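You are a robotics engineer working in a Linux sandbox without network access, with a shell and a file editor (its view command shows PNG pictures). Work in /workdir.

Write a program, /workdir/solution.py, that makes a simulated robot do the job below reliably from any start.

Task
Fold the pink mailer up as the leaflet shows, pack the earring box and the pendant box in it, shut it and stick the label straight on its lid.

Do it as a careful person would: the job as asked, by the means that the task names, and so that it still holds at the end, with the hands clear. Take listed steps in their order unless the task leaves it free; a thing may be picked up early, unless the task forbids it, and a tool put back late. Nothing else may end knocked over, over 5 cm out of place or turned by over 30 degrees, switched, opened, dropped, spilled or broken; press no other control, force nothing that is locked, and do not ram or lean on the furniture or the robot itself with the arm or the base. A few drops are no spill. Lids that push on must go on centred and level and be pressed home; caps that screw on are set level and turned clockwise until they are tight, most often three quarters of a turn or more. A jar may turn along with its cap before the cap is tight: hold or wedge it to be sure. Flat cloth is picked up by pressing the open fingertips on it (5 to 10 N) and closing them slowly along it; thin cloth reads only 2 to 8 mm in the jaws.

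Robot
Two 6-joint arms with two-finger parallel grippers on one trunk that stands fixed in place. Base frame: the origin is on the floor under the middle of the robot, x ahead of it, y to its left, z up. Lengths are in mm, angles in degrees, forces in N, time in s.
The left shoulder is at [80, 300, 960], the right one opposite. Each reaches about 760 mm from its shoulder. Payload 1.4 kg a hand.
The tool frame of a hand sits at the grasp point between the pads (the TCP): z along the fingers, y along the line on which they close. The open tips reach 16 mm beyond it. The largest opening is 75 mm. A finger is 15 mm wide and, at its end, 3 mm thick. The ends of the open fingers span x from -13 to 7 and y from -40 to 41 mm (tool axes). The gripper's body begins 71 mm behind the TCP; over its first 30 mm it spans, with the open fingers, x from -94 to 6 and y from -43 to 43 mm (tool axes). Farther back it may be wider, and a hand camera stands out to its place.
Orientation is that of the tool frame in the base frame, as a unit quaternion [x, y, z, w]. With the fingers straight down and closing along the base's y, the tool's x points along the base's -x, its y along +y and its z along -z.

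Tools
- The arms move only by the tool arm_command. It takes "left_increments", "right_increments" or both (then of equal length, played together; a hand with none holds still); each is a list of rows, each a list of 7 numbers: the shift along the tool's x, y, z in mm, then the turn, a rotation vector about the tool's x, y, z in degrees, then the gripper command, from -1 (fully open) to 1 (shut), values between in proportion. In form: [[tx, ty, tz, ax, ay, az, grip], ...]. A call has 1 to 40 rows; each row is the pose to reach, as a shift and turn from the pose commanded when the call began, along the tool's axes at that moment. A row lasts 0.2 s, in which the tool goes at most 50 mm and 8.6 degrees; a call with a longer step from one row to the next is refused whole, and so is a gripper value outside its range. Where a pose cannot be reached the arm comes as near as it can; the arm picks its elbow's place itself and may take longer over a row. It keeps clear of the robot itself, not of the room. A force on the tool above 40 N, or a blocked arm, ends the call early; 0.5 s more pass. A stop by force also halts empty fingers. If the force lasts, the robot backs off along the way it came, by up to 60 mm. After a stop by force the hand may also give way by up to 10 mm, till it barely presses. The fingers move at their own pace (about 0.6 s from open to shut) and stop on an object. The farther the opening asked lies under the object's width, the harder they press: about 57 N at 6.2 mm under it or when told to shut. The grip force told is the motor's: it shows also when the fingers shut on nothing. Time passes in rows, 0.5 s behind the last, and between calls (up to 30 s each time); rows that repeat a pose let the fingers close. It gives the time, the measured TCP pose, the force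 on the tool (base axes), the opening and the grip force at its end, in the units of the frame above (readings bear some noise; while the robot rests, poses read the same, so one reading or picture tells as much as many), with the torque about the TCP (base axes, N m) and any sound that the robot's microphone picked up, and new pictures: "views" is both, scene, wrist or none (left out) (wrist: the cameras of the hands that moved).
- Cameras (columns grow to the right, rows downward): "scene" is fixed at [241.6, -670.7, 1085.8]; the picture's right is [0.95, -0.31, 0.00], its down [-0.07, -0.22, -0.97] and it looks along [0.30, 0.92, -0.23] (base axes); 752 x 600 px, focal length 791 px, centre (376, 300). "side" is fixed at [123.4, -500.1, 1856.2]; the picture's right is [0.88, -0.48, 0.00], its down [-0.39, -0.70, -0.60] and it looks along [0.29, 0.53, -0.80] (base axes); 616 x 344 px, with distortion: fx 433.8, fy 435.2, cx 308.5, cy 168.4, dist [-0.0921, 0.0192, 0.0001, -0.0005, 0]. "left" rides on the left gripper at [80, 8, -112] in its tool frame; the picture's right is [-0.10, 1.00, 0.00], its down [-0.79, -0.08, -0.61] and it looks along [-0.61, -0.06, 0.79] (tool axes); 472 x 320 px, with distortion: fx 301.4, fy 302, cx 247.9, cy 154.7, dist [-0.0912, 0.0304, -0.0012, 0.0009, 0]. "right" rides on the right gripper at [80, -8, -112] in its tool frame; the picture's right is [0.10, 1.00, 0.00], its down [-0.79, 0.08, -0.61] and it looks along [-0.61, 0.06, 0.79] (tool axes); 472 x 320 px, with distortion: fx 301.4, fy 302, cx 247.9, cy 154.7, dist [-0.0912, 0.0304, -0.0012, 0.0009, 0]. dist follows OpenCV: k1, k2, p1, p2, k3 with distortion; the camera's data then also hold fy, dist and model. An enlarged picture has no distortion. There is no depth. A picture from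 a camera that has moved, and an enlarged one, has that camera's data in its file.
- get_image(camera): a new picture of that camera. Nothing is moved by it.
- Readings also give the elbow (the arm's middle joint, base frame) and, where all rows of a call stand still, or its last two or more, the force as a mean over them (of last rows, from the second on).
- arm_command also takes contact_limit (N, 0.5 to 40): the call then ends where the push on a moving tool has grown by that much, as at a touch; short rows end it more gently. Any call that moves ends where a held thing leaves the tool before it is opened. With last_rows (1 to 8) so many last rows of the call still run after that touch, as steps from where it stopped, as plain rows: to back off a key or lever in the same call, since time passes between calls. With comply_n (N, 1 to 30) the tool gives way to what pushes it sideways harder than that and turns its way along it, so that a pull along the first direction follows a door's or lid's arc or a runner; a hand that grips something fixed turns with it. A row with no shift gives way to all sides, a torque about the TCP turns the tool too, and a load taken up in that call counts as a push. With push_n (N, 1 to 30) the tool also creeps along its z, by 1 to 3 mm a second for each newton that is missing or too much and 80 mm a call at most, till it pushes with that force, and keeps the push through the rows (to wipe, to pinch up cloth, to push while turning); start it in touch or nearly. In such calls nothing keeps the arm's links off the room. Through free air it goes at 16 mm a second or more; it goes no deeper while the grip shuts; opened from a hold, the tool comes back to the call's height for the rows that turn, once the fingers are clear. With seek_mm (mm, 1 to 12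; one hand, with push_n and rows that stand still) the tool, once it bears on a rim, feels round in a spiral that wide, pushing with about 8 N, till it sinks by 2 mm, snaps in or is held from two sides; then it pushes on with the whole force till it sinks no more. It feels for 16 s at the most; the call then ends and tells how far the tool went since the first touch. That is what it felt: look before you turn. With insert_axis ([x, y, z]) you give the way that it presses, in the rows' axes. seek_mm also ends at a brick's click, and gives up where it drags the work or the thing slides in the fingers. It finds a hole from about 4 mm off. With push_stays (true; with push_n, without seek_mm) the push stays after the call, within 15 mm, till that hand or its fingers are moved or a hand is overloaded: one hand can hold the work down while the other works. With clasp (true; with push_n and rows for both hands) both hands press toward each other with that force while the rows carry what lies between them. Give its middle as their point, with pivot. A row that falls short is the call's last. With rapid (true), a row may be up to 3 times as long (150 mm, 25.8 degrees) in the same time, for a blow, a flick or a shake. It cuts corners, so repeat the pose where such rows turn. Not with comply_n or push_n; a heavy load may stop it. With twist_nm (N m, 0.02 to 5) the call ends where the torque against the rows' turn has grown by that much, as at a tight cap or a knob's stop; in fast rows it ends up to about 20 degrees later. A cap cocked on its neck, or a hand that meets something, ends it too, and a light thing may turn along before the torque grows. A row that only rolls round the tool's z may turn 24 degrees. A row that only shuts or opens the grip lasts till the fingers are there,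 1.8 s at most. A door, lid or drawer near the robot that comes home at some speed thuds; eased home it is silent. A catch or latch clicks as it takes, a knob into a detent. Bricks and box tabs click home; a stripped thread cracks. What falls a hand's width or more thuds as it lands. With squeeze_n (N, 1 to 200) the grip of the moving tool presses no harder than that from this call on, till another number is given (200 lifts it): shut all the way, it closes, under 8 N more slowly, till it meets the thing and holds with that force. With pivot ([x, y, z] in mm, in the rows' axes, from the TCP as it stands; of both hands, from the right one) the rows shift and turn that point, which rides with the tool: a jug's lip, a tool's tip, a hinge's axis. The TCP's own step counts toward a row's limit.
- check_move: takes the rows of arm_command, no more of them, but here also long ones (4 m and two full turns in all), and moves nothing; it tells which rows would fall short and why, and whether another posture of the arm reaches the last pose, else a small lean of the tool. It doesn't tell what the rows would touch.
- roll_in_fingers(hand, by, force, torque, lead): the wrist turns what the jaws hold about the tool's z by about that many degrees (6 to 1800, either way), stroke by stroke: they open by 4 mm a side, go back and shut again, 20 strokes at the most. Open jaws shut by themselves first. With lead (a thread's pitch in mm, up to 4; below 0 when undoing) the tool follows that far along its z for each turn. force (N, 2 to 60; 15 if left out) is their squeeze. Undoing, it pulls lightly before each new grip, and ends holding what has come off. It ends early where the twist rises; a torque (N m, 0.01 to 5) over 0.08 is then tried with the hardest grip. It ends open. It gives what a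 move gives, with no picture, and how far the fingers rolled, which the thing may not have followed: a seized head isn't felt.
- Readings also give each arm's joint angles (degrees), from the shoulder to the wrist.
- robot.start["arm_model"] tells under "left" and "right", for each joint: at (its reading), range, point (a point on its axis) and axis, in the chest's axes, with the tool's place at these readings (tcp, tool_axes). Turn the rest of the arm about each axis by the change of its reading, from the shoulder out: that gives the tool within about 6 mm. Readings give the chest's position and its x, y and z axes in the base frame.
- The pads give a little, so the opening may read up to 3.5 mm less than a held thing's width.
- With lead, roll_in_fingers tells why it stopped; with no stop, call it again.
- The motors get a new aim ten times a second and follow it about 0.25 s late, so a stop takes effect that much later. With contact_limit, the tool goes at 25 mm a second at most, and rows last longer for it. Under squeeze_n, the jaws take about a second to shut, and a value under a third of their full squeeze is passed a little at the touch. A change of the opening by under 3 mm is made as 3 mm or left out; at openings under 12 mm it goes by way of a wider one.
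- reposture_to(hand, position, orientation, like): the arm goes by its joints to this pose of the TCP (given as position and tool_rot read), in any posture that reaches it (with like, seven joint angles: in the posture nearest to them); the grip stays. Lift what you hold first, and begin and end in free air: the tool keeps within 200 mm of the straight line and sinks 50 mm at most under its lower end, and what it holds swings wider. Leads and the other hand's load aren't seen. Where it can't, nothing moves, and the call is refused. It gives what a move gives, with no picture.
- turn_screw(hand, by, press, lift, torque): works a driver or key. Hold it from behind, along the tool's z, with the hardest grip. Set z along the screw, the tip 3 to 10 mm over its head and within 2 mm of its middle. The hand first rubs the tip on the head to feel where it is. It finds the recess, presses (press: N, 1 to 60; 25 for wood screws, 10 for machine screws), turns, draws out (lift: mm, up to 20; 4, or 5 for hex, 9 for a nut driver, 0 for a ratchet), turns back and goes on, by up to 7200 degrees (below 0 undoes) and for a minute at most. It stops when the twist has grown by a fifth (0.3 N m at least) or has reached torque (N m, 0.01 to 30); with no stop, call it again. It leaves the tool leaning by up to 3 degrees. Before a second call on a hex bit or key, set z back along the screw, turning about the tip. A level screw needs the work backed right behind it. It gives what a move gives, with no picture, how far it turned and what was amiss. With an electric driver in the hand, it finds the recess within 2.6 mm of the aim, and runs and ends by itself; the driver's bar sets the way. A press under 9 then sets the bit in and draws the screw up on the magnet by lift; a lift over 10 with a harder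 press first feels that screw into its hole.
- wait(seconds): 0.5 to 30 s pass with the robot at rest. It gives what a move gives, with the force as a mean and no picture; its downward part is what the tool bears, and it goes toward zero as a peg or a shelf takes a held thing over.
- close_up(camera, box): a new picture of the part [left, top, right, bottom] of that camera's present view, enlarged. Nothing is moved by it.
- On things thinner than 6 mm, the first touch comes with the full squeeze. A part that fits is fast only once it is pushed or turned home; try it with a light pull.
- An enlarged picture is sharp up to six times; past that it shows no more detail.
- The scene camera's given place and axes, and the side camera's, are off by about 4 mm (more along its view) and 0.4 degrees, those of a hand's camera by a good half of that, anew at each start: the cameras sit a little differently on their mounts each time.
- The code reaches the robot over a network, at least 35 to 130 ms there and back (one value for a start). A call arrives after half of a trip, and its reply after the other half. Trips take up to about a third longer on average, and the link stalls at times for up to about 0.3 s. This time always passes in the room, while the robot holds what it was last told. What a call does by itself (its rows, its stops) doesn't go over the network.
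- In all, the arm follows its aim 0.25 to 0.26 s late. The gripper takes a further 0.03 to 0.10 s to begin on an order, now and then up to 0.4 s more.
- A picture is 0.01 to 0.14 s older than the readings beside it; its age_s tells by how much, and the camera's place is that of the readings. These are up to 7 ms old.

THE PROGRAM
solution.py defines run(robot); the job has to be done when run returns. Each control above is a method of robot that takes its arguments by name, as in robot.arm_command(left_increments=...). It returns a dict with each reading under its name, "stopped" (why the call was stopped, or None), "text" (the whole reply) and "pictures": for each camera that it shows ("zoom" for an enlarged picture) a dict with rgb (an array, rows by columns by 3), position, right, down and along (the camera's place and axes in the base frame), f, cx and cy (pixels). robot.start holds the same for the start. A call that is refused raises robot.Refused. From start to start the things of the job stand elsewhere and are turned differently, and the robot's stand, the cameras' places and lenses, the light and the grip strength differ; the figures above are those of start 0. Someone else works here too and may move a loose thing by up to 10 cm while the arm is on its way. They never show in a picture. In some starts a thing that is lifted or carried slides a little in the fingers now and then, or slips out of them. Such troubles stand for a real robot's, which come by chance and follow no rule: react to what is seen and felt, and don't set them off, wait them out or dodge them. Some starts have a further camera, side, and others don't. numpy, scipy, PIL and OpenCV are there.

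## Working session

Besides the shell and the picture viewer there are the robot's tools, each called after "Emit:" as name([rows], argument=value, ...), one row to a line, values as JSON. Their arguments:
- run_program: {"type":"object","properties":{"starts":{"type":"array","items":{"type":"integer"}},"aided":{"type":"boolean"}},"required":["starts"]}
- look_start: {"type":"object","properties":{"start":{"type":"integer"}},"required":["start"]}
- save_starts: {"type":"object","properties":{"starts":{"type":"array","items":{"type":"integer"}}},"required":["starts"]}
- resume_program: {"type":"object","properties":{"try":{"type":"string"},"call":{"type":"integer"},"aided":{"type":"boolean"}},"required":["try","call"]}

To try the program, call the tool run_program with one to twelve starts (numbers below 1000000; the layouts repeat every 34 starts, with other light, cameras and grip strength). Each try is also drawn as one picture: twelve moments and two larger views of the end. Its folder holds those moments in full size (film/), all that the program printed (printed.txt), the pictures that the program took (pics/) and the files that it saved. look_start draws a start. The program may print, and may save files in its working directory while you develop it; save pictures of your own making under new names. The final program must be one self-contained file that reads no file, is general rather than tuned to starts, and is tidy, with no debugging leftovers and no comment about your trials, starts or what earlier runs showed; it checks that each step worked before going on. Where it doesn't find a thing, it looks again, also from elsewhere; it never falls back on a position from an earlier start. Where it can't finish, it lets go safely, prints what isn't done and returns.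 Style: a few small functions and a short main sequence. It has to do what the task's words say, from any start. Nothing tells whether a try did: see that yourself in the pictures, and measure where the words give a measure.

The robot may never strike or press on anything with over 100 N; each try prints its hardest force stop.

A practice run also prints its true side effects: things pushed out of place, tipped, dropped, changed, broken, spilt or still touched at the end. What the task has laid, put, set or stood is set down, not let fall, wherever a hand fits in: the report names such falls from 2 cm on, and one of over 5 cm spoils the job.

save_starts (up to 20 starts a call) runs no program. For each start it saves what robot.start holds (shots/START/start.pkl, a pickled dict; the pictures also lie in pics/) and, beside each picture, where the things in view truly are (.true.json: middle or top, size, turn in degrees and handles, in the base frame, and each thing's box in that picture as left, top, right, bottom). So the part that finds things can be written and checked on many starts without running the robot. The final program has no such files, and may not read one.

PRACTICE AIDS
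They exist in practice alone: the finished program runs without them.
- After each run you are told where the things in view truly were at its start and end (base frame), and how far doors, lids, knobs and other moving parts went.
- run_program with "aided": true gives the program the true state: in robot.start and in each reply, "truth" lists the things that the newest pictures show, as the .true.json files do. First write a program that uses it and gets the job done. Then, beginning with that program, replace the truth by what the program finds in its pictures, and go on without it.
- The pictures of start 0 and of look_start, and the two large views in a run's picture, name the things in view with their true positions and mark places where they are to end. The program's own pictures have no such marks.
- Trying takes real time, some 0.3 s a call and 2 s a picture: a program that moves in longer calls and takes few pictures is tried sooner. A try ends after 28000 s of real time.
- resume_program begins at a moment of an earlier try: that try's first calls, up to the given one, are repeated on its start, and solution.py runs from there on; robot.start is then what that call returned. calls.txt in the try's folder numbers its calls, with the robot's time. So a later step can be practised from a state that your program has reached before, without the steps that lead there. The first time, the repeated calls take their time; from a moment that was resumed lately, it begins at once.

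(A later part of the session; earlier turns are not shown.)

```bash
cd /workdir && cat src/b_see.py
```

```text
def mirrored(half):
    return half + [(-u, v) for u, v in reversed(half)]


def cut_blank():
    """The panels by name: the panel each hangs on, the direction and distance of its crease, and its corners when flat."""
    panels = {'floor': (None, Y, 0, mirrored([(80.8, -51), (80.8, 51)])),
              'front': ('floor', -Y, 51, mirrored([(78.4, -108.3), (78.4, -51)])),
              'back': ('floor', Y, 51, mirrored([(78.4, 51), (78.4, 109.4)])),
              'lid': ('back', Y, 109.4, mirrored([(72.5, 109.4), (72.5, 209)])),
              'tuck': ('lid', Y, 209, mirrored([(68.8, 209), (68.8, 246), (62, 258), (50, 263)]))}
    ear = [(78.4, 51), (121, 51), (125.5, 57), (125.5, 92), (100, 107), (78.4, 108)]
    for side in (1, -1):
        for name, parent, corners in (
                ('wall', 'floor', [(80.8, -51.8), (138.8, -51.8), (138.8, 51.8), (80.8, 51.8)]),
                ('rim', ('wall', side), [(138.8, -49), (143.6, -49), (143.6, 49), (138.8, 49)]),
                ('lining', ('rim', side), [(143.6, -48.8), (200.3, -46), (200.3, 46), (143.6, 48.8)]),
                ('front ear', 'front', [(u, -v) for u, v in ear]),
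                ('back ear', 'back', ear),
                ('wing', 'lid', [(72.5, 110), (90, 115.8), (108, 133.3), (122.6, 154.3), (122.6, 187.5), (72.5, 205)])):
            panels[name, side] = parent, side * X, corners[0][0], [(side * u, v) for u, v in corners]
    return panels


PANELS = cut_blank()


def folded(angles):
    """The panels' corners in the mailer's frame, with its creases at these angles. A wall's rim turns as far as the wall."""
    frames, faces = {None: pose(0.75 * Z)}, []
    angles = {**angles, **{('rim', side): angles.get(('wall', side), 0) for side in (1, -1)}}
    for name, (parent, out, distance, corners) in PANELS.items():
        frames[name] = frames[parent] @ pose(distance * out, turn(np.cross(out, Z), angles.get(name, 0))) @ pose(-distance * out)
        faces.append(apply(frames[name], np.c_[(corners + corners[-1:] * 4)[:8], np.zeros(8)]))
    return np.array(faces)


def cuboid(width, length, height):
    square = np.array([(1, -1, 0), (1, 1, 0), (-1, 1, 0), (-1, -1, 0)]) * (width / 2, length / 2, 0)
    sides = [[a, b, b + height * Z, a + height * Z] for a, b in zip(square, np.roll(square, 1, 0))]
    return np.array([square + height * Z] + sides * (height > 0))


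def rim_points(faces, count):
    return np.linspace(faces, np.roll(faces, 1, 1), count, endpoint=False).reshape(-1, 3)


def outside(polygons, points):
    """How far points lie outside the nearest of some convex polygons."""
    corners = polygons[..., 0] + 1j * polygons[..., 1]
    edges = np.roll(corners, 1, 1) - corners
    edges *= np.where((corners.conj() * edges).imag.sum(1, keepdims=True) < 0, 1, -1)
    across = (((points[..., 0] + 1j * points[..., 1])[..., None, None] - corners) * edges.conj()).imag
    return np.where(abs(edges) > 1e-6, across / (abs(edges) + 1e-9), -np.inf).max(-1).min(-1)


def signed_distance(mask):
    return np.where(mask, 0.5 - ndimage.distance_transform_edt(mask), ndimage.distance_transform_edt(~mask) - 0.5)


def sample(image, pixels):
    return ndimage.map_coordinates(image, np.moveaxis(pixels, -1, 0)[::-1], order=1, mode='nearest', output=float)


def painted(shape, polygons):
    image = np.zeros(shape, np.uint8)
    for polygon in polygons:
        cv2.fillConvexPoly(image, cv2.convexHull(np.int32(np.clip(polygon, -9000, 9000) * 16)), 1, shift=4)
    return image > 0


BLANK_MAP = ndimage.gaussian_filter(signed_distance(painted((1600, 1600), [2 * f[:, :2] + 800 for f in folded({})])), 1) / 2


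def off_blank(frame, points):
    """How far points lie outside the flat blank."""
    return sample(BLANK_MAP, 2 * apply(inverse(frame), points)[..., :2] + 800)


def grown(mask, pixels):
    return cv2.dilate(np.uint8(mask), cv2.getStructuringElement(cv2.MORPH_ELLIPSE, (2 * pixels + 1,) * 2)) > 0


def border(mask, least):
    """The pixels round the patches of a mask that have at least this area, moved out to its very edge."""
    contours = cv2.findContours(np.uint8(mask), cv2.RETR_EXTERNAL, cv2.CHAIN_APPROX_NONE)[0]
    pixels = np.vstack([np.zeros((0, 2), int)] + [c[:, 0] for c in contours if cv2.contourArea(c) > least])
    pixels = pixels[((pixels > 1) & (pixels < np.subtract(mask.shape[::-1], 2))).all(1)]
    inward = np.stack([cv2.Sobel(np.float32(mask), -1, *axis, ksize=5)[pixels[:, 1], pixels[:, 0]] for axis in ((1, 0), (0, 1))], -1)
    return pixels - 0.15 * unit(inward + 1e-6)


def thinned(points, most):
    return points[::len(points) // most + 1]


@dataclass(eq=False)
class Camera:
    """A camera: the arm that it rides on, how far it is off its given place, how it shows the table and where the gripper."""
    name: str
    arm: Arm = None
    error: np.ndarray = field(default_factory=lambda: np.zeros(6))
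    grey: np.ndarray = None
    gripper: np.ndarray = None


class View:
    """One picture and the geometry of its camera."""

    def __init__(self, camera, picture):
        self.camera = camera
        self.rgb = cv2.GaussianBlur(np.float32(picture['rgb']), (0, 0), 0.8)
        self.shape = self.rgb.shape[:2]
        self.lens = np.array([[picture['f'], 0, picture['cx']], [0, picture.get('fy', picture['f']), picture['cy']], [0, 0, 1]])
        self.distortion = np.array(picture.get('dist', np.zeros(5)), float)
        self.given = pose(picture['position'], Rotation.from_matrix(np.transpose([picture[k] for k in ('right', 'down', 'along')])).as_matrix())
        if arm := camera.arm:
            self.links, self.given = arm.links, inverse(arm.forward(arm.joints)) @ arm.base @ self.given
        self.locate()

    def locate(self):
        self.place = self.given @ nudge(self.camera.error)
        if arm := self.camera.arm:
            self.place = arm.forward(self.links + arm.offsets) @ self.place

    def pixels(self, points):
        x, y, z = np.moveaxis(apply(inverse(self.place), points), -1, 0)
        x, y = x / np.maximum(z, 5), y / np.maximum(z, 5)
        k1, k2, p1, p2, _ = self.distortion
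        r = np.minimum(x * x + y * y, 1.5)
        stretch = 1 + k1 * r + k2 * r * r + 2 * p1 * np.clip(y, -1, 1) + 2 * p2 * np.clip(x, -1, 1)
        return np.stack([x * stretch + p2 * r, y * stretch + p1 * r], -1) * self.lens.diagonal()[:2] + self.lens[:2, 2]

    def rays(self, pixels):
        return np.c_[cv2.undistortPoints(pixels[:, None].astype(float), self.lens, self.distortion)[:, 0], np.ones(len(pixels))]

    def ground(self, rays, height):
        rays = rays @ self.place[:3, :3].T
        return self.place[:3, 3] + rays * ((TABLE + height - self.place[2, 3]) / np.minimum(rays[:, 2:], -0.01))

    def at(self, image, points):
        """What an image of this view holds at a grid of points; 0 outside the picture."""
        return cv2.remap(np.float32(image), np.float32(self.pixels(points)), None, cv2.INTER_LINEAR)

    @cached_property
    def tones(self):
        return np.moveaxis(self.rgb / self.camera.grey, -1, 0)

    @cached_property
    def pink(self):
        r, g, b = self.tones
        return (r - g > 0.05 + 0.1 * g) & (b > 0.88 * g) & (b - g < 0.55 * (r - g))

    @cached_property
    def purple(self):
        r, g, b = self.tones
        return (b - g > 0.05 + 0.2 * g) & (r > g) & (b > r)

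    @cached_property
    def dark(self):
        return (self.tones.max(0) < 0.55) & ~self.pink & ~self.purple

    @cached_property
    def lightness(self):
        """How light each pixel is against its wider surroundings."""
        light = self.rgb.min(-1)
        return light / cv2.medianBlur(np.uint8(np.where(self.dark, np.median(light[~self.dark]), light)), 151).clip(1)

    @cached_property
    def white(self):
        return self.lightness > 1.15

    @cached_property
    def black(self):
        return self.dark & (self.lightness < 0.6) & ~self.camera.gripper

    @cached_property
    def plain(self):
        smooth = cv2.GaussianBlur(np.log(self.rgb + 10), (0, 0), 1)
        return (cv2.morphologyEx(smooth, cv2.MORPH_GRADIENT, np.ones((5, 5))).max(-1) < 0.12) & ~self.dark


CELL = 5
GRID = np.stack(np.meshgrid(np.arange(0, 950, CELL), np.arange(-650, 650, CELL), TABLE, indexing='ij'), -1)[:, :, 0]


def learn_camera(camera, views):
    views = [view for view in views if view.camera is camera]
    colours = np.vstack([view.at(view.rgb, GRID[80:125, 60:210]).reshape(-1, 3) for view in views])
    colours = colours[np.ptp(colours, axis=1) < 0.17 * colours.max(1)]
    camera.grey = np.median(colours[colours[:, 1] > 0.65 * np.percentile(colours[:, 1], 85)], axis=0)
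    camera.gripper = grown(np.mean([view.dark for view in views], axis=0) > 0.75, 5) & bool(camera.arm)


def share(views, colour, height=0):
    """For each cell at this height over the table, the share of the hands' views in which it has a colour."""
    points, views = GRID + height * Z, [view for view in views if view.camera.arm]
    weights = [view.at(~view.camera.gripper, points) * (unit(view.place[:3, 3] - points)[..., 2] - 0.25).clip(0) for view in views]
    return sum(weight * view.at(getattr(view, colour), points) for view, weight in zip(views, weights)) / (sum(weights) + 0.02)


class Sighting:
    """The outline of a thing's colour in one view, within reach of where its faces are thought to be."""

    def __init__(self, view, colour, faces, reach):
        self.view = view
        self.scale = np.linalg.norm(faces[0, 0] - view.place[:3, 3]) / view.lens[0, 0]
        mask = ndimage.binary_fill_holes(getattr(view, colour))
        hidden = view.camera.gripper | (view.purple & ~mask)
        if colour == 'pink':
            hidden |= ndimage.binary_opening(view.dark, iterations=2)
        hidden[[0, -1]] = hidden[:, [0, -1]] = True
        self.distances = signed_distance(mask | grown(hidden, 3)).clip(0)
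        pixels = border(mask, 400 / self.scale ** 2)
        near = outside(view.pixels(faces), pixels) * self.scale < reach
        self.pixels = thinned(pixels[near & (sample(grown(hidden, 5), pixels) == 0)], 200)

    def misses(self, faces):
        return self.scale * np.r_[outside(self.view.pixels(faces), self.pixels), sample(self.distances, self.view.pixels(rim_points(faces, 3)))]


@dataclass(eq=False)
class Thing:
    """A box of a size or, with no size, the mailer with its creases at angles."""
    name: str
    colour: str
    size: tuple = None
    height: float = 0
    frame: np.ndarray = None
    angles: dict = field(default_factory=dict)
    seen: dict = field(default_factory=dict)

    def shape(self, angles=()):
        return cuboid(*self.size) if self.size else folded({**self.angles, **dict(angles)})

    @property
    def faces(self):
        return apply(self.frame, self.shape())

    def spot(self, views):
        """Finds the thing roughly, as a patch of its colour and outline anywhere on the table."""
        shape = self.shape()
        reach = int(abs(shape).max() / CELL) + 10
        points = CELL * (np.indices((2 * reach + 1,) * 2).transpose(1, 2, 0) - reach)
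        off = outside(shape[:1] if self.size else shape, points)
        flower = (np.linalg.norm(points, axis=-1) < 9) & (self.colour == 'black')
        pattern = np.float32((2.0 * (off < 1) - (off < 18) - 4 * flower) / (off < 1).sum())
        evidence, yaws = np.float32(share(views, self.colour, self.height + shape[0, 0, 2])), range(0, 360, 6)
        scores = np.array([cv2.filter2D(evidence, -1, ndimage.rotate(pattern, yaw, reshape=False, order=1)) for yaw in yaws])
        k, i, j = np.unravel_index(scores.argmax(), scores.shape)
        note(f'spot {self.name} {scores.max():.2f}')
        if scores.max() < 0.25:
            raise Mishap(f'the {self.name} is not in sight')
        self.frame = lying(*GRID[i, j, :2], yaws[k], self.height)

    def search(self, views):
        """Finds the thing roughly within a hand's width of where it was."""
        sightings, shape = [Sighting(view, self.colour, self.faces, 130) for view in views], self.shape()
        shifts = range(-110, 111, 20)
        self.frame = min((self.frame @ nudge((x, y, 0, 0, 0, yaw)) for x, y, yaw in product(shifts, shifts, range(-30, 31, 15))),
                         key=lambda frame: sum(abs(s.misses(apply(frame, shape))).clip(0, 30).sum() for s in sightings))

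    def fit(self, views, folds=()):
        """Fits place and creases to the outlines, if it can. The creases in folds may have gone to those angles."""
        folds = dict(folds)
        creases = list({**self.angles, **folds})
        spread = np.array([10, 10, 5] + [25 if crease in folds else 5 for crease in creases])

        def faces(x):
            return apply(lying(*x[:3], self.height), self.shape(zip(creases, x[3:])))

        def misses(x):
            now = faces(x)
            return [sighting.misses(now) for sighting in sightings]

        def refine(guess):
            change = 0.0 * spread
            for scale in (6, 1.5):
                result = least_squares(lambda d: np.r_[softened(np.concatenate(misses(guess + d * spread)), scale), 2 * d],
                                       change, max_nfev=15, ftol=1e-4)
                change = result.x
            return result.cost, list(guess + change * spread)
        before, after = (np.r_[place_of(self.frame), [{**self.angles, **new}.get(crease, 0) for crease in creases]] for new in ({}, folds))
        guesses = np.linspace(after, before, 3 if folds else 1)
        sightings = [Sighting(view, self.colour, np.vstack([faces(guess) for guess in guesses]), 10 if self.size else 25) for view in views]
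        x = min(map(refine, guesses))[1]
        found = sum(len(sighting.pixels) for sighting in sightings) > 100 + 3 * np.sum(abs(np.concatenate(misses(x))) > 4.5)
        note(f'fit {self.name[:4]} {sum(len(sighting.pixels) for sighting in sightings)} {np.sum(abs(np.concatenate(misses(x))) > 4.5)}')
        if found:
            self.frame, self.seen = lying(*x[:3], self.height), dict(zip(creases, x[3:]))
            self.angles.update({crease: angle if angle and self.seen[crease] / angle > 0.75 else self.seen[crease] for crease, angle in folds.items()})
        return found

    def follow(self, views, folds=()):
        if self.fit(views, folds):
            return True
        self.search(views)
        return self.fit(views, folds)


def calibrate(views, blank):
    """Fits the joints' offsets, the cameras' errors and the blank's place to the blank's outline in all views.

    Gives that place and the share of the outline that it explains."""
    edges, blank_spot = {}, pose(blank[:3, 3])
    for view in views:
        pixels = border(view.pink, 1500)
        pixels = pixels[sample(grown(~grown(~view.dark & ~view.purple, 2), 7), pixels) == 0]
        if len(pixels) > 50:
            edges[view] = view.rays(thinned(pixels, 150))
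    cameras = list(dict.fromkeys(view.camera for view in views))
    arms = [camera.arm for camera in cameras if camera.arm]
    spread = np.array([(0.7, 0.7, 0.7, 4, 2, 4), (14, 7, 4, 0.3, 1, 0)] * len(arms)
                      + [np.multiply((3, 3, 6, 0.4, 0.4, 0.4), 0.55 if camera.arm else 1) for camera in cameras])

    def misses(x):
        rows = iter(x[3:].reshape(-1, 6) * spread)
        for arm in arms:
            arm.offsets, arm.base = next(rows), blank_spot @ nudge(next(rows)) @ inverse(blank_spot)
        for camera in cameras:
            camera.error = next(rows)
        for view in views:
            view.locate()
        return off_blank(lying(*x[:3]), np.vstack([view.ground(rays, 1.2) for view, rays in edges.items()]))
    x = np.r_[place_of(blank), np.zeros(spread.size)]
    first = abs(misses(x)) < 60
    for scale in (12, 4, 1):
        near = abs(misses(x)) < 4 * scale
        x = least_squares(lambda x: np.r_[softened(misses(x)[near], scale), 2.5 * scale ** 0.5 * x[3:]], x, max_nfev=25, ftol=1e-5).x
    note(f'calibrated {np.mean(abs(misses(x)[first]) < 2.5):.2f}')
    return lying(*x[:3]), np.mean(abs(misses(x)[first]) < 2.5)


def softened(misses, scale):
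    """Misses whose squares grow ever more slowly beyond scale."""
    return np.sign(misses) * scale * np.sqrt(np.log1p((misses / scale) ** 2))
```

```bash
cd /workdir && cat src/c_fold.py
```

```text
INNER = 1
FLIP = np.diag([1, -1, 1, 1])
LABEL_PLACE = pose((22, 0, 58))


def ahead(pitch, lean=0):
    return turn(Y, lean) @ pointing(90, pitch)


def spoke(angle):
    return np.array([np.cos(np.radians(angle)), 0, np.sin(np.radians(angle))])


def press(body, arm, frame, u, v, R, force):
    body.hop(arm, way(frame, (u, v, 12), R))
    body.go(arm, way(frame, (u, v, 1), R, speed=2.5), way(frame, (u, v, 1), R, push=-force * Z, speed=3))


def pinch(body, arm, grip, up=45, back=25):
    """Takes a standing wall between the fingers and shuts them on it."""
    body.hop(arm, grip.backed(up, back))
    body.go(arm, grip, *[replace(grip, opening=0, speed=4)] * 4)
    body.feel(arm, 0.5, 9)


def let_go(body, arm, up=55, back=25, opening=32):
    body.go(arm, arm.at.backed(0), *[replace(arm.at.backed(0), opening=opening, speed=4)] * 2)
    body.go(arm, arm.at.backed(up, back), squeeze_n=200)


def pry(body, arm, hinge, radius, pitch):
    """Lifts a flat flap by the friction of a fingertip on its edge and gets under it. The flap lies along the first axis of hinge."""
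    R = ahead(pitch, -12)
    body.hop(arm, way(hinge, (radius + 10, 0, 10), R))
    body.go(arm, way(hinge, (radius + 9, 0, 2), R, speed=3), way(hinge, (radius + 8, 0, -1), R, push=-3 * Z, speed=2.5),
            *[way(hinge, (radius - 2, 0, -1), R, push=(-5.5, 0, -3), speed=2)] * 2)
    body.note('edge', hinge, arm)
    body.go(arm, way(hinge, (radius - 2, 0, -1), R, push=(-3.5, 0, -3), speed=2),
            *(way(hinge, radius * spoke(a), ahead(pitch, min(-12, -4 - 0.65 * a)), push=-3.5 * spoke(a) + (a > 3) * spoke(a + 90), speed=3)
              for a in range(3, 40, 9)))
    body.note('pried', hinge, arm)
    body.go(arm, way(hinge, (radius + 18) * spoke(33), R, speed=6))
    R = ahead(pitch, 2)
    body.go(arm, way(hinge, (radius + 22) * spoke(25), R), way(hinge, (radius + 14, 0, 8), R),
            way(hinge, (radius + 11, 0, 2), R, speed=2.5), way(hinge, (radius - 2, 0, 2), R, push=-2.5 * X, speed=3))


def slip_under(body, arm, helper, hinge, under, width=162, angle=8, force=3, hold=5):
    """Gets a finger under a flat flap: the other hand rocks the mailer up about its edge, width behind the hinge, and down again."""
    edge, held = hinge @ pose(-width * X), helper.at
    body.hop(arm, under.carried(pose(30 * hinge[:3, 0]), speed=None))
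    body.go(helper, held.carried(edge @ pose(R=turn(Y, -angle)) @ inverse(edge), push=-force * Z, speed=3))
    body.go(arm, under)
    body.go(helper, replace(held, push=-hold * Z, speed=3))
    body.note('under', hinge, arm)


def crease(body, arm, hinge, radius, pitch, seconds, effort):
    """From under a flap, turns it right over and presses it flat, so that it springs back to upright."""
    body.go(arm, *(way(hinge, radius * spoke(a) - 10 * spoke(max(a, 90)), ahead(pitch, a / 8), speed=4 + a / 40,
                       push=-np.clip(5 - a / 15, 0, 2.5) * spoke(a) + (0.5 + effort * a / 160) * spoke(a + 90)) for a in np.linspace(20, 160, 13)))
    R = ahead(pitch, 20)
    body.go(arm, way(hinge, (14 - radius, 0, 4), R, push=-6 * Z, speed=3))
    body.note('flat', hinge, arm)
    body.wait(seconds)
    body.go(arm, *(way(hinge, (radius - 8) * spoke(a), R, speed=8) for a in (150, 120, 90)), way(hinge, (radius + 10) * spoke(65), R, speed=8))


def pinch_fold(body, arm, hinge, start, pitch):
    """Leads a flap round its upright hinge with one finger and pinches it flat. It turns from the first axis to the second."""
    def at(x, y, opening, speed=8):
        return way(hinge, (x, y, 0), pointing(180, pitch), opening, finger=-1, speed=speed)
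    body.hop(arm, at(*start, 0, None))
    body.go(arm, at(32, -21, 0), at(35, 6, 20), at(22, 26, 40), at(2, 33, 46), at(-16, 29, 40))
    body.go(arm, at(-24, 15, 22), *[at(-26, 0, 0)] * 3)
    body.note('flat %.1f' % arm.width)
    body.go(arm, at(-22, 21, 26), at(-3, 31, 42), at(22, 26, 50))
    body.go(arm, arm.at.above(110))


def on_back_ear(frame, angle, point, R, opening, **more):
    """A grip on a back ear, with the back wall at an angle."""
    return way(frame, np.array([77.5, 51, 1]) + turn(X, angle) @ (0, *point), R, opening, **more)


def on_front_wall(frame):
    return way(frame, (50, -50, 40), pointing(180, 45), 34)


def on_side_wall(frame, pitch=45):
    return way(frame, (78.4, 25 * np.tan(np.radians(pitch)) - 50, 33), ahead(pitch), 36)


def crease_back_ear(body, mailer, side, pitch, across, facing, heading, v, slant):
    arm, helper = body.pair(side)
    frame = own(mailer, arm) @ np.diag([across, 1, 1, 1])
    hinge = frame @ pose((78.4, 70, 0)) @ np.diag([1, facing, 1, 1])
    press(body, helper, frame, -50, v, pointing(heading, slant), 15)
    pry(body, arm, hinge, 47.1, pitch)
    crease(body, arm, hinge, 47.1, max(pitch, 30), 0.5, 0.7)
    body.park(arm, mailer)
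    return {('back ear', side * across): 90}


def crease_other_back_ear(body, mailer, side):
    arm, helper = body.pair(side)
    hinge = own(mailer, arm) @ pose((78.4, 74, 0))
    pinch(body, helper, on_front_wall(own(mailer, helper)))
    slip_under(body, arm, helper, hinge, way(hinge, (38, 0, 6), ahead(35, 15), speed=6))
    crease(body, arm, hinge, 47.1, 35, 0.5, 0.7)
    body.park(arm, mailer)
    let_go(body, helper)
    return {('back ear', side): 90}


def crease_front_wall(body, mailer, side, lean):
    """The other hand holds the standing back ear so low and so far forward that its fingertips also keep the floor down."""
    arm, helper = body.pair(side)
    hinge = own(mailer, arm) @ pose((30, -51, 0), turn(Z, -90)) @ FLIP
    grip = way(own(mailer, helper), (77.5, 40, 1 + lean / 5), ahead(15, lean), 26, push=-3 * Z, speed=2.5)
    body.hop(helper, grip.backed(10))
    body.go(helper, grip, *[replace(grip, opening=0)] * 4)
    body.note('held %.1f' % helper.width, own(mailer, helper), helper)
    body.feel(helper, 0.5, 9)
    slip_under(body, arm, helper, hinge, way(hinge, (48, 0, 7), ahead(32, 15), speed=6), 314, 7, 0, 11)
    crease(body, arm, hinge, 57.3, 32, 4, 2)
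    body.park(arm, mailer)
    let_go(body, helper)
    return {'front': 92, ('front ear', 1): -40, ('front ear', -1): -40}


def fold_front_ear(body, mailer, side):
    arm, helper = body.pair(side)
    pinch(body, helper, on_front_wall(own(mailer, helper)))
    pinch_fold(body, arm, own(mailer, arm) @ pose((78.4, -51, 25)), (14, -44), 45)
    let_go(body, helper)
    return {('front ear', side): 90}


def raise_back_wall(body, mailer, side):
    """Turns the back wall up by one ear and then the other, and locks it with a side wall."""
    first, second = body.pair(side)
    for arm, point, angles, pitch in ((first, (25, 14), (0, 48), 8), (second, (16, 24), (48, 92), -42)):
        frame = own(mailer, arm)
        pinch(body, arm, on_back_ear(frame, angles[0], point, ahead(pitch + angles[0]), 34))
        if arm is second:
            let_go(body, first)
            body.park(first, mailer)
        body.go(arm, *(on_back_ear(frame, a, point, ahead(pitch + a), 0, speed=5) for a in np.linspace(*angles, 5)[1:]))
    body.go(second, on_back_ear(frame, 86, point, ahead(pitch + 86), 0, speed=5))
    body.note('back up')
    return {'back': 88, **roll_side_wall(body, mailer, side)}


def roll_other_wall(body, mailer, side):
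    helper = body.pair(side)[1]
    pinch(body, helper, on_side_wall(own(mailer, helper), 40))
    return roll_side_wall(body, mailer, side)


def roll_side_wall(body, mailer, side):
    """With the mailer in the other hand, lifts a side wall, rolls it over the ears and seats its tab."""
    arm, helper = body.pair(side)
    hinge = own(mailer, arm) @ pose(80.8 * X)

    def at(u, z, lean, opening, speed=6, **more):
        return way(hinge, (u, 0, z), ahead(40, lean), opening, INNER, speed=speed, **more)
    slip_under(body, arm, helper, hinge, at(111, 8, 22, 0))
    body.go(arm, at(108, 24, 22, 0), at(98, 44, 22, 0), at(81, 63, 22, 0), at(56, 79, 22, 0), at(13, 89, 22, 25), at(-26, 83, 22, 48),
            at(-43, 62, 20, 52), at(-39, 38, 15, 46))
    body.note('roll')
    body.go(helper, helper.at.backed(0))
    body.go(arm, at(-33, 22, 5, 40), at(-24, 12, 0, 30, 4), at(-24, 12, 0, 30))
    clicks = body.clicks
    for _ in range(3):
        body.go(arm, at(-6, 14, 0, 9, 3), *[at(-2.4, 14, 0, 0)] * 4)
        body.note('pinched %.1f' % arm.width)
        body.go(arm, *[at(-2.4, 14, 0, 0)] * 3, at(-2.4, 8, 0, 0, 1, push=-6 * Z), squeeze_n=2)
        body.go(arm, *[at(-2.4, 8, 0, 0)] * 3, squeeze_n=200)
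        body.note('seated %.1f' % arm.width)
        body.go(arm, *[at(-22, 12, 0, 30, 4)] * 3)
        if body.clicks > clicks:
            break
    body.go(arm, at(-22, 70, 0, 32))
    let_go(body, helper)
    return {('wall', side): 90, ('lining', side): 90}


def lid_frame(mailer, angle=0):
    """The lid's hinge, with the third axis along the lid and the second out of its outer face."""
    return mailer @ pose((0, 52, 59), turn(X, angle))


def tuck_frame(mailer, lid, angle):
    return lid_frame(mailer, lid) @ pose(99.6 * Z, turn(X, angle))


def fold_wing(body, mailer, side):
    arm, helper = body.pair(side)
    hinge = lid_frame(own(mailer, arm)) @ pose((72.5, 0, 62)) @ FLIP
    body.hop(arm, way(hinge, (90, -25, 0), pointing(180, 55)))
    pinch(body, helper, way(lid_frame(own(mailer, helper)), (42, 0, 83), pointing(180, 53), 60), 5, 95)
    pinch_fold(body, arm, hinge, (70, -25), 55)
    let_go(body, helper, 5, 95)
    return {('wing', side): 90, 'lid': 0}


def bend_tuck(body, mailer, side):
    """Creases the tuck flap and the lid only so far that both keep their spring."""
    arm, helper = body.pair(side)

    def at(lid, angle, back=0, down=0, opening=0):
        grip = way(tuck_frame(own(mailer, arm), lid, angle), (48, 0, 30), pointing(180, 50), opening, speed=5)
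        return replace(grip, push=mailer[:3, :3] @ (0, back, -down))
    body.hop(arm, at(-3, 0, opening=60).backed(5, 60))
    pinch(body, helper, on_front_wall(own(mailer, helper)))
    body.go(helper, replace(helper.at, push=-7 * Z))
    pinch(body, arm, at(-3, 0, opening=60), 5, 60)
    body.go(arm, at(-20, 20, 3.4, 1), at(-32, 55, 3.4, 2), at(-42, 102, 3.3, 3))
    body.note('tuck bent')
    body.go(arm, at(-20, 70, 0.5, 0.5), at(-3, 62, -1), at(14, 54, -1.2), at(-4, 58))
    let_go(body, arm, 0, 50, 24)
    body.park(arm, mailer)
    let_go(body, helper, 30, 50)
    return {'tuck': 50, 'lid': 0}


def shut_lid(body, mailer, side):
    """Shuts the lid with the fingers astride its front crease: one bends the tuck flap, the other leads the lid.

    Till the flap is bent, the other hand bars the way of a wing, so that the lid cannot run ahead."""
    arm, helper = body.pair(side)

    def astride(front, rear, force, speed=4):
        lean = np.degrees(np.arctan2(*np.subtract(rear, front)[:0:-1]))
        return way(own(mailer, arm), front, turn(X, lean) @ pointing(180, 54), np.linalg.norm(np.subtract(rear, front)), 1, -force * Z, speed)

    def at(lid, angle, on_tuck, on_lid, clear=0, force=3.3, speed=4):
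        return astride(apply(tuck_frame(pose(), lid, angle), (0, 1, on_tuck)), apply(lid_frame(pose(), lid), (0, 1 + clear, on_lid)), force, speed)
    bar = way(lid_frame(own(mailer, helper), 22), (52, -58, 42), pointing(180, 54))
    body.hop(helper, bar.backed(0, 50))
    body.go(helper, bar)
    body.hop(arm, at(-9, 50, 44, 116, 19, 0, None), 205)
    for stage in ((6, 60, 42, 96, 14, 0.8), (16, 76, 39, 82, 8, 1.2), (20, 96, 37, 72, 6, 2.3), (23, 109, 37, 64, 3, 2.8)):
        body.go(arm, at(*stage))
        body.note(stage[:2], tuck_truth(arm), arm)
    body.go(helper, bar.backed(0, 80))
    for stage in ((40, 111, 35, 59), (55, 115, 33, 56), (70, 114, 28, 54), (80, 107, 18, 52)):
        body.go(arm, at(*stage))
        body.note(stage[:2], tuck_truth(arm), arm)
    body.go(arm, astride((0, -52, 76), (0, -5, 67), 3.3))
    body.go(arm, astride((0, -55, 66), (0, -12, 59), 4), astride((0, -45, 62), (0, -30, 59), 5))
    body.note('shut')
    body.go(arm, arm.at.backed(0), replace(arm.at.backed(70), speed=4))
    return {'lid': 93, 'tuck': 85}


def on_box(frame, height, R, opening, **more):
    return way(frame, (0, 2, height + abs(R[2, 1]) * max(opening, 48) / 2), R, opening, **more)


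def pick_box(body, frame, R):
    body.hop(body.left, on_box(frame, 35, R, 75), 80)
    body.go(body.left, on_box(frame, 8, R, 75, speed=5), on_box(frame, 3, R, 75, speed=2.5), *[on_box(frame, 3, R, 0, speed=8)] * 3, squeeze_n=25)
    body.go(body.left, on_box(frame, 28, R, 0, speed=8))
    body.note('box %.1f' % body.left.width)
    body.feel(body.left, 43, 53)


def set_box_down(body, frame, R):
    body.go(body.left, on_box(frame, 28, R, 0, speed=8))
    body.note('box %.1f' % body.left.width)
    body.feel(body.left, 43, 53)
    body.go(body.left, on_box(frame, 4, R, 0, speed=2.5, push=-2 * Z), *[on_box(frame, 4, R, 58, speed=20)] * 4)
    body.go(body.left, body.left.at.above(80), squeeze_n=200)


PACKING = ahead(33)


def put_box_in(body, mailer, side):
    place, R = pose((33 * side, 3, 4), turn(Y, -9 * side)), PACKING
    body.hop(body.left, on_box(mailer @ pose((-170, -15, 0)) @ place, 85, R, 0), 85)
    body.go(body.left, on_box(mailer @ pose((0, -12, 0)) @ place, 85, R, 0), on_box(mailer @ place, 70, R, 0))
    set_box_down(body, mailer @ place, R)


def on_label(frame, grip, v, z, pitch, opening, **more):
    """The fingers lie in the label's plane with the axes grip, and are then tipped down to a pitch."""
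    return way(frame, (9.5 * grip[0, 0], v, z), turn(X, pitch - 90) @ grip, opening, **more)


def peel_label(body, label, grip, pitch):
    arm = body.right
    body.hop(arm, on_label(label, grip, -56, 4, pitch, 28), 100)
    body.go(arm, on_label(label, grip, -25, 1, pitch, 28, speed=5))
    body.go(arm, *[on_label(label, grip, -25, 1, pitch, 0, speed=4)] * 4)
    body.go(arm, on_label(label, grip, -22, 20, pitch, 0, speed=3), on_label(label, grip, -12, 70, pitch, 0, speed=5))
    body.note('peeled %.1f' % arm.width)


def stick_label(body, mailer, grip):
    """Lays the label on the lid from its far end, and holds it there with the other hand while the fingers draw out."""
    arm, helper, place = body.right, body.left, mailer @ LABEL_PLACE
    body.hop(arm, on_label(place, grip, -17, 80, 50, 0), 137)
    body.go(arm, on_label(place, grip, -12, 51, 50, 0), on_label(place, grip, -12, 44, 50, 0, speed=2))
    body.go(arm, *(on_label(place, grip, 33 - 63 * spoke(a)[0], 62 * spoke(a)[2], 50 + (45 - a) / 8, 0, speed=3) for a in (35, 25, 15, 5)))
    for v in (26, 6):
        press(body, helper, place, 0, v, pointing(-10, 62), 10)
    body.go(arm, *[on_label(place, grip, -27, 8, 50, 12, speed=4)] * 3)
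    body.go(arm, *(on_label(place, grip, v, z, 35, 12, speed=2) for v, z in ((-37, 9), (-69, 9), (-73, 30))))
    body.park(helper, mailer)
    press(body, arm, place, 0, -34, pointing(110, 25), 6)
```

```bash
cd /workdir && cat src/d_plan.py && cat src/dev2.py && cat build.py
```

```text
ORIGIN = lying(0, 0, 0)
FINGER_BALLS = [(x, side * y, z, r, side) for side in (1, -1) for x, y, z, r in ((1, 0, 11, 5), (-4, 3, -22, 10), (-30, 3, -25, 10))]
HAND_BALLS = np.array(FINGER_BALLS + [(x, y, -72, 27, 0) for x in (-20, -72) for y in (20, -20)]
                      + [(88, 0, -122, 16, 0), (45, 0, -124, 10, 0), (-44, 0, -125, 32, 0), (*WRIST, 33, 0)])
RADII = np.r_[HAND_BALLS[:, 3], 32, 32, 32, 38, 33]


class Rehearsal(Body):
    """Stands in for the body, and notes where an action takes each hand and which waypoints fall together."""

    def __init__(self, body, action, *arguments):
        self.left, self.right = self.arms = [copy(arm) for arm in body.arms]
        self.ways, self.busy, self.meetings, self.clicks = {arm: [] for arm in self.arms}, set(), [], 0
        self.result = action(self, *arguments)

    def go(self, arm, *ways, **options):
        self.busy.add(arm)
        for arm.at in ways:
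            self.ways[arm].append(arm.at)
            if len(self.busy) == 2:
                self.meetings.append([len(noted) - 1 for noted in self.ways.values()])

    def hop(self, arm, end, height=110):
        self.go(arm, end.above(height), end)

    def park(self, arm, mailer):
        self.busy.discard(arm)

    def wait(self, *arguments):
        pass

    feel = wait
    note = wait


def shortfall(room, wanted):
    return (1 - room / wanted).clip(0) ** 2


def motions(places):
    """The motions that take a thing from the origin to places (x, y, yaw)."""
    return np.array([lying(*place, -TABLE) for place in places])


def opened(mask, shape):
    return cv2.morphologyEx(np.uint8(mask), cv2.MORPH_OPEN, np.ones(shape)) > 0


def look_up(grid, points):
    cells = np.rint((points - GRID[0, 0])[..., :grid.ndim] / CELL).astype(int)
    return grid[tuple(np.moveaxis(cells.clip(0, np.subtract(grid.shape, 1)), -1, 0))]


class Room:
    """The table's front edge and how high the things on the table stand."""

    def __init__(self, views, mailer, boxes, label):
        rough, x = share(views, 'plain') < 0.45, GRID[:, :1, 0]
        self.edge = x[(rough[:, 40:-40].mean(1, keepdims=True) > 0.7) & (x < mailer.frame[0, 3])].max(initial=0) - CELL
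        rough &= (off_blank(mailer.frame, GRID) > 12) & (x > self.edge + 15)
        for thing, margin in [(box, 18) for box in boxes] + [(label, 35)]:
            rough &= outside(thing.faces[:1] + np.multiply.outer([[0], [margin]], X), GRID) > margin
        behind_boards = np.maximum.accumulate(opened(ndimage.maximum_filter1d(rough, 5, 0, origin=2), (1, 25)), 0).cumsum(0)
        self.heights = np.max([18 * rough, 90 * opened(rough, (10, 10)), (2.2 * CELL * behind_boards).clip(0, 220),
                               66 * (outside(label.faces, GRID) < 10), 125 * (GRID[..., 0] < 168)], 0)
        self.furnish(boxes)

    def furnish(self, boxes):
        """Reckons the distance to the nearest obstacle, along the table and through the air."""
        heights = np.max([self.heights] + [22 * (outside(box.faces[:1], GRID) < 4) for box in boxes], 0)
        self.ground = CELL * signed_distance((heights > 0) & (GRID[..., 0] > self.edge) | (GRID[..., 0] < self.edge - 50)) + 4
        solid = np.arange(0, 280, CELL) < np.maximum(heights, GRID[..., 0] < self.edge)[..., None]
        self.air = CELL * np.float32(signed_distance(solid)) + 4

    def crowding(self, thing, moves):
        """How much a thing would crowd its neighbours or the table's edge after each motion; from 1 on it touches."""
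        shape = thing.shape()
        points = rim_points(shape, 12) * (1, 1, 0)
        points = points[np.unique(points // 12, axis=0, return_index=True)[1]]
        points = points[outside(shape[:1] if thing.size else shape, points * 1.03) > 0]
        rim, floor = ((moves[:, :3, :3] @ p.T + moves[:, :3, 3:]).swapaxes(1, 2) for p in (points, shape[0]))
        return shortfall(look_up(self.ground, rim).min(1), 12) + shortfall(floor[..., 0].min(1) - self.edge + 35, 50)

    def strain(self, rehearsal, moves):
        """How near an action comes, after each motion, to joint limits, obstacles and the other arm; from 1 on it fails."""
        strain, bulks, fingers = np.zeros(len(moves)), [], len(FINGER_BALLS)
        for arm, ways in rehearsal.ways.items():
            if ways:
                joints, margin = arm.solve(moves[:, None] @ np.array([w.tool for w in ways]))
                hands = np.array([apply(w.tool, HAND_BALLS[:, :3] + np.outer(HAND_BALLS[:, 4], Y) * w.opening / 2) for w in ways])
                balls = np.concatenate([hands @ moves[:, None, :3, :3].swapaxes(2, 3) + moves[:, None, None, :3, 3], arm.forearm(joints)], 2)
                strain += shortfall(margin.min(1) - 1, 5) + shortfall((look_up(self.air, balls) - RADII).min((1, 2)), 14)
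                WHY.append((arm.name[0], margin.min(1), (look_up(self.air, balls) - RADII).min((1, 2))))
                bulks.append(balls[:, :, fingers:])
        if rehearsal.meetings:
            a, b = (bulk[:, index] for bulk, index in zip(bulks, np.transpose(rehearsal.meetings)))
            squares = (a * a).sum(-1)[..., None] + (b * b).sum(-1)[..., None, :] - 2 * a @ b.swapaxes(2, 3)
            strain += shortfall((np.sqrt(squares.min(1)) - RADII[fingers:] - RADII[fingers:, None]).min((1, 2)), 30)
            WHY.append(('a', (np.sqrt(squares.min(1)) - RADII[fingers:] - RADII[fingers:, None]).min((1, 2))))
        return strain


def handles(mailer):
    """The ways to grip the mailer at the origin, as side of the hand and waypoint: by a side wall or else by a back ear."""
    def standing(name):
        return [(side, ORIGIN @ np.diag([side, 1, 1, 1])) for side in (1, -1) if mailer.angles.get((name, side), 0) > 60]
    return ([(side, on_side_wall(frame, pitch)) for side, frame in standing('lining') for pitch in (45, 33)]
            or [(side, on_back_ear(frame, 0, (22 + facing * (pitch - 20) / 3, 10), pointing(90 * facing, pitch), 46))
                for (_, frame), side, facing, pitch in product(standing('back ear'), (1, -1), (1, -1), (20, 42))])


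def take(body, side, grip):
    pinch(body, body.pair(side)[0], grip)


class Routes:
    """The places to which the mailer can be slid over the table, with changes of grip."""

    def __init__(self, body, room, mailer):
        here, self.handles = place_of(mailer.frame), handles(mailer)
        askew = round(((90 - here[2]) % 360 - 180) / 5)
        cells = np.array(list(product(range(-16, 17), range(-24, 25), range(min(0, askew - 8), max(0, askew + 8) + 1))))
        places = here + cells * (15, 15, 5)
        near = (abs(places[:, :2] - (435, 30)) < np.maximum((150, 200), abs(here[:2] - (435, 30)) + 20)).all(1)
        crowding = room.crowding(mailer, motions(places[near]))
        free = crowding < max(0.8, room.crowding(mailer, motions([here]))[0] + 0.3)
        cells, places, crowding = cells[near][free], places[near][free], crowding[free]
        moves = motions(places)
        strains = np.array([room.strain(Rehearsal(body, take, *handle), moves) for handle in self.handles])
        self.handle, node = np.nonzero(strains < 0.8)
        cells, self.places, toll = cells[node], places[node], 1 + 20 * (strains + crowding)[self.handle, node]
        a, b = cKDTree(np.c_[cells, 1.25 * np.eye(len(strains))[self.handle]]).query_pairs(1.8, output_type='ndarray').T
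        lengths = np.linalg.norm(cells[a] - cells[b], axis=1) + 12 * (self.handle[a] != self.handle[b])
        graph = sparse.csr_matrix((lengths * (toll[a] + toll[b]) / 2, (a, b)), (len(node),) * 2)
        self.costs, self.previous, _ = dijkstra(graph, False, np.flatnonzero(~cells.any(1)), return_predecessors=True, min_only=True)
        self.costs += 2 * abs(cells[:, 2] - askew) + abs(self.places[:, 1]) / 12
        order = np.argsort(self.costs)
        goals = order[np.unique(node[order], return_index=True)[1]]
        self.goals = thinned(goals[np.isfinite(self.costs[goals]) & (abs(cells[goals, 2] - askew) <= 8)], 1200)

    def first_leg(self, goal):
        """The grip with which the route to a goal begins, and the places that it goes through in that grip."""
        route = [goal]
        while self.previous[route[0]] >= 0:
            route.insert(0, self.previous[route[0]])
        handle = self.handle[route[0]]
        return self.handles[handle], self.places[list(takewhile(lambda node: self.handle[node] == handle, route))]


import pickle,base64,zlib,time,sys
np.set_printoptions(precision=2,suppress=True,linewidth=200)
LOG=[];TRUTH={};WHY=[];JOB=[];CHECK={};GAUGE=[];LAST={};DRY=False;OUT=[]
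class Spy:
    def __init__(s,r):
        s.r=r;s.start=r.start;s.Refused=r.Refused;s.n=CALL0;s.note('start',{},r.start)
    def note(s,name,kw,r):
        for t in r.get('truth',[]): TRUTH[t['name'].replace('pink mailer ','')]=t
        LOG.append(dict(r,call=name,kw=kw,n=s.n,state=[[np.asarray(x).tolist() for x in(a.aim,a.trend,a.goal,a.offsets,a.at.point,a.at.R,a.at.opening,a.at.tip,a.at.push,a.base)] for j in JOB for a in j.body.arms]))
        for k in r:
            if 'out of reach' in k: note(f'SHORT {k[:5]} {r[k]}')
            if not k.startswith(('left_','right_','chest','time_s','text','stopped','pictures','truth','taken','arm_model','stops so','left hand out','right hand out','left joints','right joints')) and 'times;' not in k: note(f'!! {k} {r[k]}')
    def __getattr__(s,name):
        def f(**kw):
            r=getattr(s.r,name)(**kw);s.n+=1;s.note(name,kw,r);return r
        return f
SHORT={'front wall':('F','front'),'back wall':('B','back'),'lid':('Lid','lid'),'tuck flap':('Tk','tuck')}
for w,sd in(('left',-1),('right',1)):
    for a,b,c in(('front ear','FE','front ear'),('back ear','BE','back ear'),('outer wall','O','wall'),('wall top','T','rim'),('inner wall','I','lining'),('lid wing','W','wing')): SHORT[f'{w} {a}']=(w[0]+b,(c,sd))
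def true_frame(n='pink mailer'):
    m=TRUTH[n];F=lying(*m['centre'][:2],m['yaw']);return GAUGE[0]@F if GAUGE else F
def tuck_truth(arm):
    if DRY or 'tuck flap' not in TRUTH or 'lid' not in TRUTH: return np.eye(4)
    return own(true_frame(),arm)@pose((0,51,.75),turn(X,TRUTH.get('back wall',{'now':90})['now']-90))@pose((0,0,58.4),turn(X,TRUTH['lid']['now']))@pose((0,0,99.6),turn(X,TRUTH['tuck flap']['now']))
def brief():
    now={s:f"{TRUTH[n]['now']:.0f}" for n,(s,_) in SHORT.items() if n in TRUTH and abs(TRUTH[n]['now']-float(LAST.get(s,0)))>2.5}
    if 'pink mailer' in TRUTH and GAUGE and (p:=place_of(true_frame())) is not None and abs(p-LAST.get('p',0)).max()>2.5: LAST['p']=p;now['M']='%.0f,%.0f,%.0f'%tuple(p)
    LAST.update(now);return ' '.join(k+v for k,v in now.items())
def note(text,frame=None,arm=None):
    if text=='SNAP': JOB[0].pictures(JOB[0].cameras)
    OUT.append(f"{LOG[-1]['n']} {text} {'' if arm is None else apply(np.linalg.inv(frame),arm.fingertip).round(1)} {brief()}")
    if DRY: sys.stdout.write(OUT[-1]+'\n')
print=note
Body.note=lambda s,*a:DRY or note(*a)
def compare(job):
    if DRY: return
    if 'pink mailer' not in TRUTH: return note(f"at {place_of(job.mailer.frame).round()} "+' '.join(f"{s}{job.mailer.seen[c]:.0f}" for s,c in SHORT.values() if c in job.mailer.seen))
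    e=place_of(inverse(true_frame())@job.mailer.frame)
    if 'label' in TRUTH and abs((p:=place_of(inverse(true_frame()@LABEL_PLACE)@true_frame('label')))[:2]).max()<70: note(f"label {p.round(1)} z{TRUTH['label']['centre'][2]}")
    note(f"err {e.round(1)} "+' '.join(f"{s}~{job.mailer.seen.get(c,0):.0f}/{TRUTH[n]['now']:.0f}" for n,(s,c) in SHORT.items() if n in TRUTH and s[1:]!='T' and abs(job.mailer.seen.get(c,0)-TRUTH[n]['now'])>(25 if 'E' in s else 7)))
def unreachable(arm,end,joints,miss):
    if 'unreach' not in OUT[-1]: note(f'unreachable {arm.name} {end.point.round()} {joints.round()} {miss:.0f}')
def state(job):
    return dict(cams=[(c.error,c.grey,c.gripper) for c in job.cameras],things=[(t.frame,dict(t.angles)) for t in[job.mailer,job.label]+job.boxes],names=[b.name for b in job.boxes],room=(job.room.edge,np.uint8(job.room.heights)),gauge=list(GAUGE))
def restore(job,s):
    for a,x in zip(job.body.arms,s['arms']):
        x=[np.array(v) for v in x];a.aim,a.trend,a.goal,a.offsets=x[:4];a.at=Way(x[4],x[5],float(x[6]),x[7],x[8]);a.base=x[9]
    for c,x in zip(job.cameras,s['cams']): c.error,c.grey,c.gripper=x
    job.boxes=[b for b in job.boxes if b.name in s.get('names',b.name)]
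    for t,x in zip([job.mailer,job.label]+job.boxes,s['things']): t.frame,t.angles=x
    job.room=Room.__new__(Room);job.room.edge,job.room.heights=s['room'];job.room.furnish(job.boxes);GAUGE[:]=s['gauge']
def run(robot):
    robot=Spy(robot);job=Job(robot);JOB[:]=[job];boxes=list(job.boxes);k=-1;note('go')
    try:
        if STATE:
            s=pickle.loads(zlib.decompress(base64.b64decode(STATE)));restore(job,s);k=s['step'];job.mailer.frame=true_frame() if s['stale'] else job.mailer.frame
        else:
            job.insist('survey',job.survey)
            if 'pink mailer' in TRUTH: GAUGE[:]=[job.mailer.frame@inverse(true_frame())]
        if k<0 and STOP>=0: CHECK[robot.n]=dict(state(job),step=-1);clear_table(job);k=0
        if 'trial' in globals() or STOP<0: return STOP<0 or trial(job)
        left,job.boxes=job.boxes,boxes;steps=plan_steps(job);job.boxes=left
        for k in range(k,min(STOP,len(steps))):
            CHECK[robot.n]=dict(state(job),step=k);WHY.clear();job.insist(steps[k].name,job.do,steps[k:])
        note('DONE')
    except Mishap as m: note(f'GAVE UP {m}')
    finally:
        if not DRY:
            pickle.dump(LOG,open('log.pkl','wb'));pickle.dump(CHECK,open('check.pkl','wb'));open('notes.txt','w').write('\n'.join(OUT)+'\n');sys.stdout.write(OUT[-1]+'\n')
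import sys,pickle,glob,zlib,base64
def source(at=None,stop=99,extra=''):
    st='';call=0
    if at:
        d,call=at.split(':');call=int(call);d=glob.glob(f'runs/{d}*')[0] if '_' not in d else 'runs/'+d
        C=pickle.load(open(d+'/check.pkl','rb'));s=C[max(k for k in C if k<=call)];s['stale']=call not in C;s['arms']=[l for l in pickle.load(open(d+'/log.pkl','rb')) if l['n']==call][0]['state']
        st=base64.b64encode(zlib.compress(pickle.dumps(s))).decode()
    return ''.join(open(f'src/{f}.py').read() for f in('a_arm','b_see','c_fold','d_plan','e_job','dev2'))+f'STATE={st!r};CALL0={call};STOP={stop}\n'+extra
if __name__=='__main__':
    a=dict(x.split('=',1) for x in sys.argv[1:]);s=source(a.get('at'),int(a.get('stop',99)),a.get('x','')+'\n'+(open(a['f']).read() if 'f' in a else ''));compile(s,'s','exec');open('solution.py','w').write(s)
```

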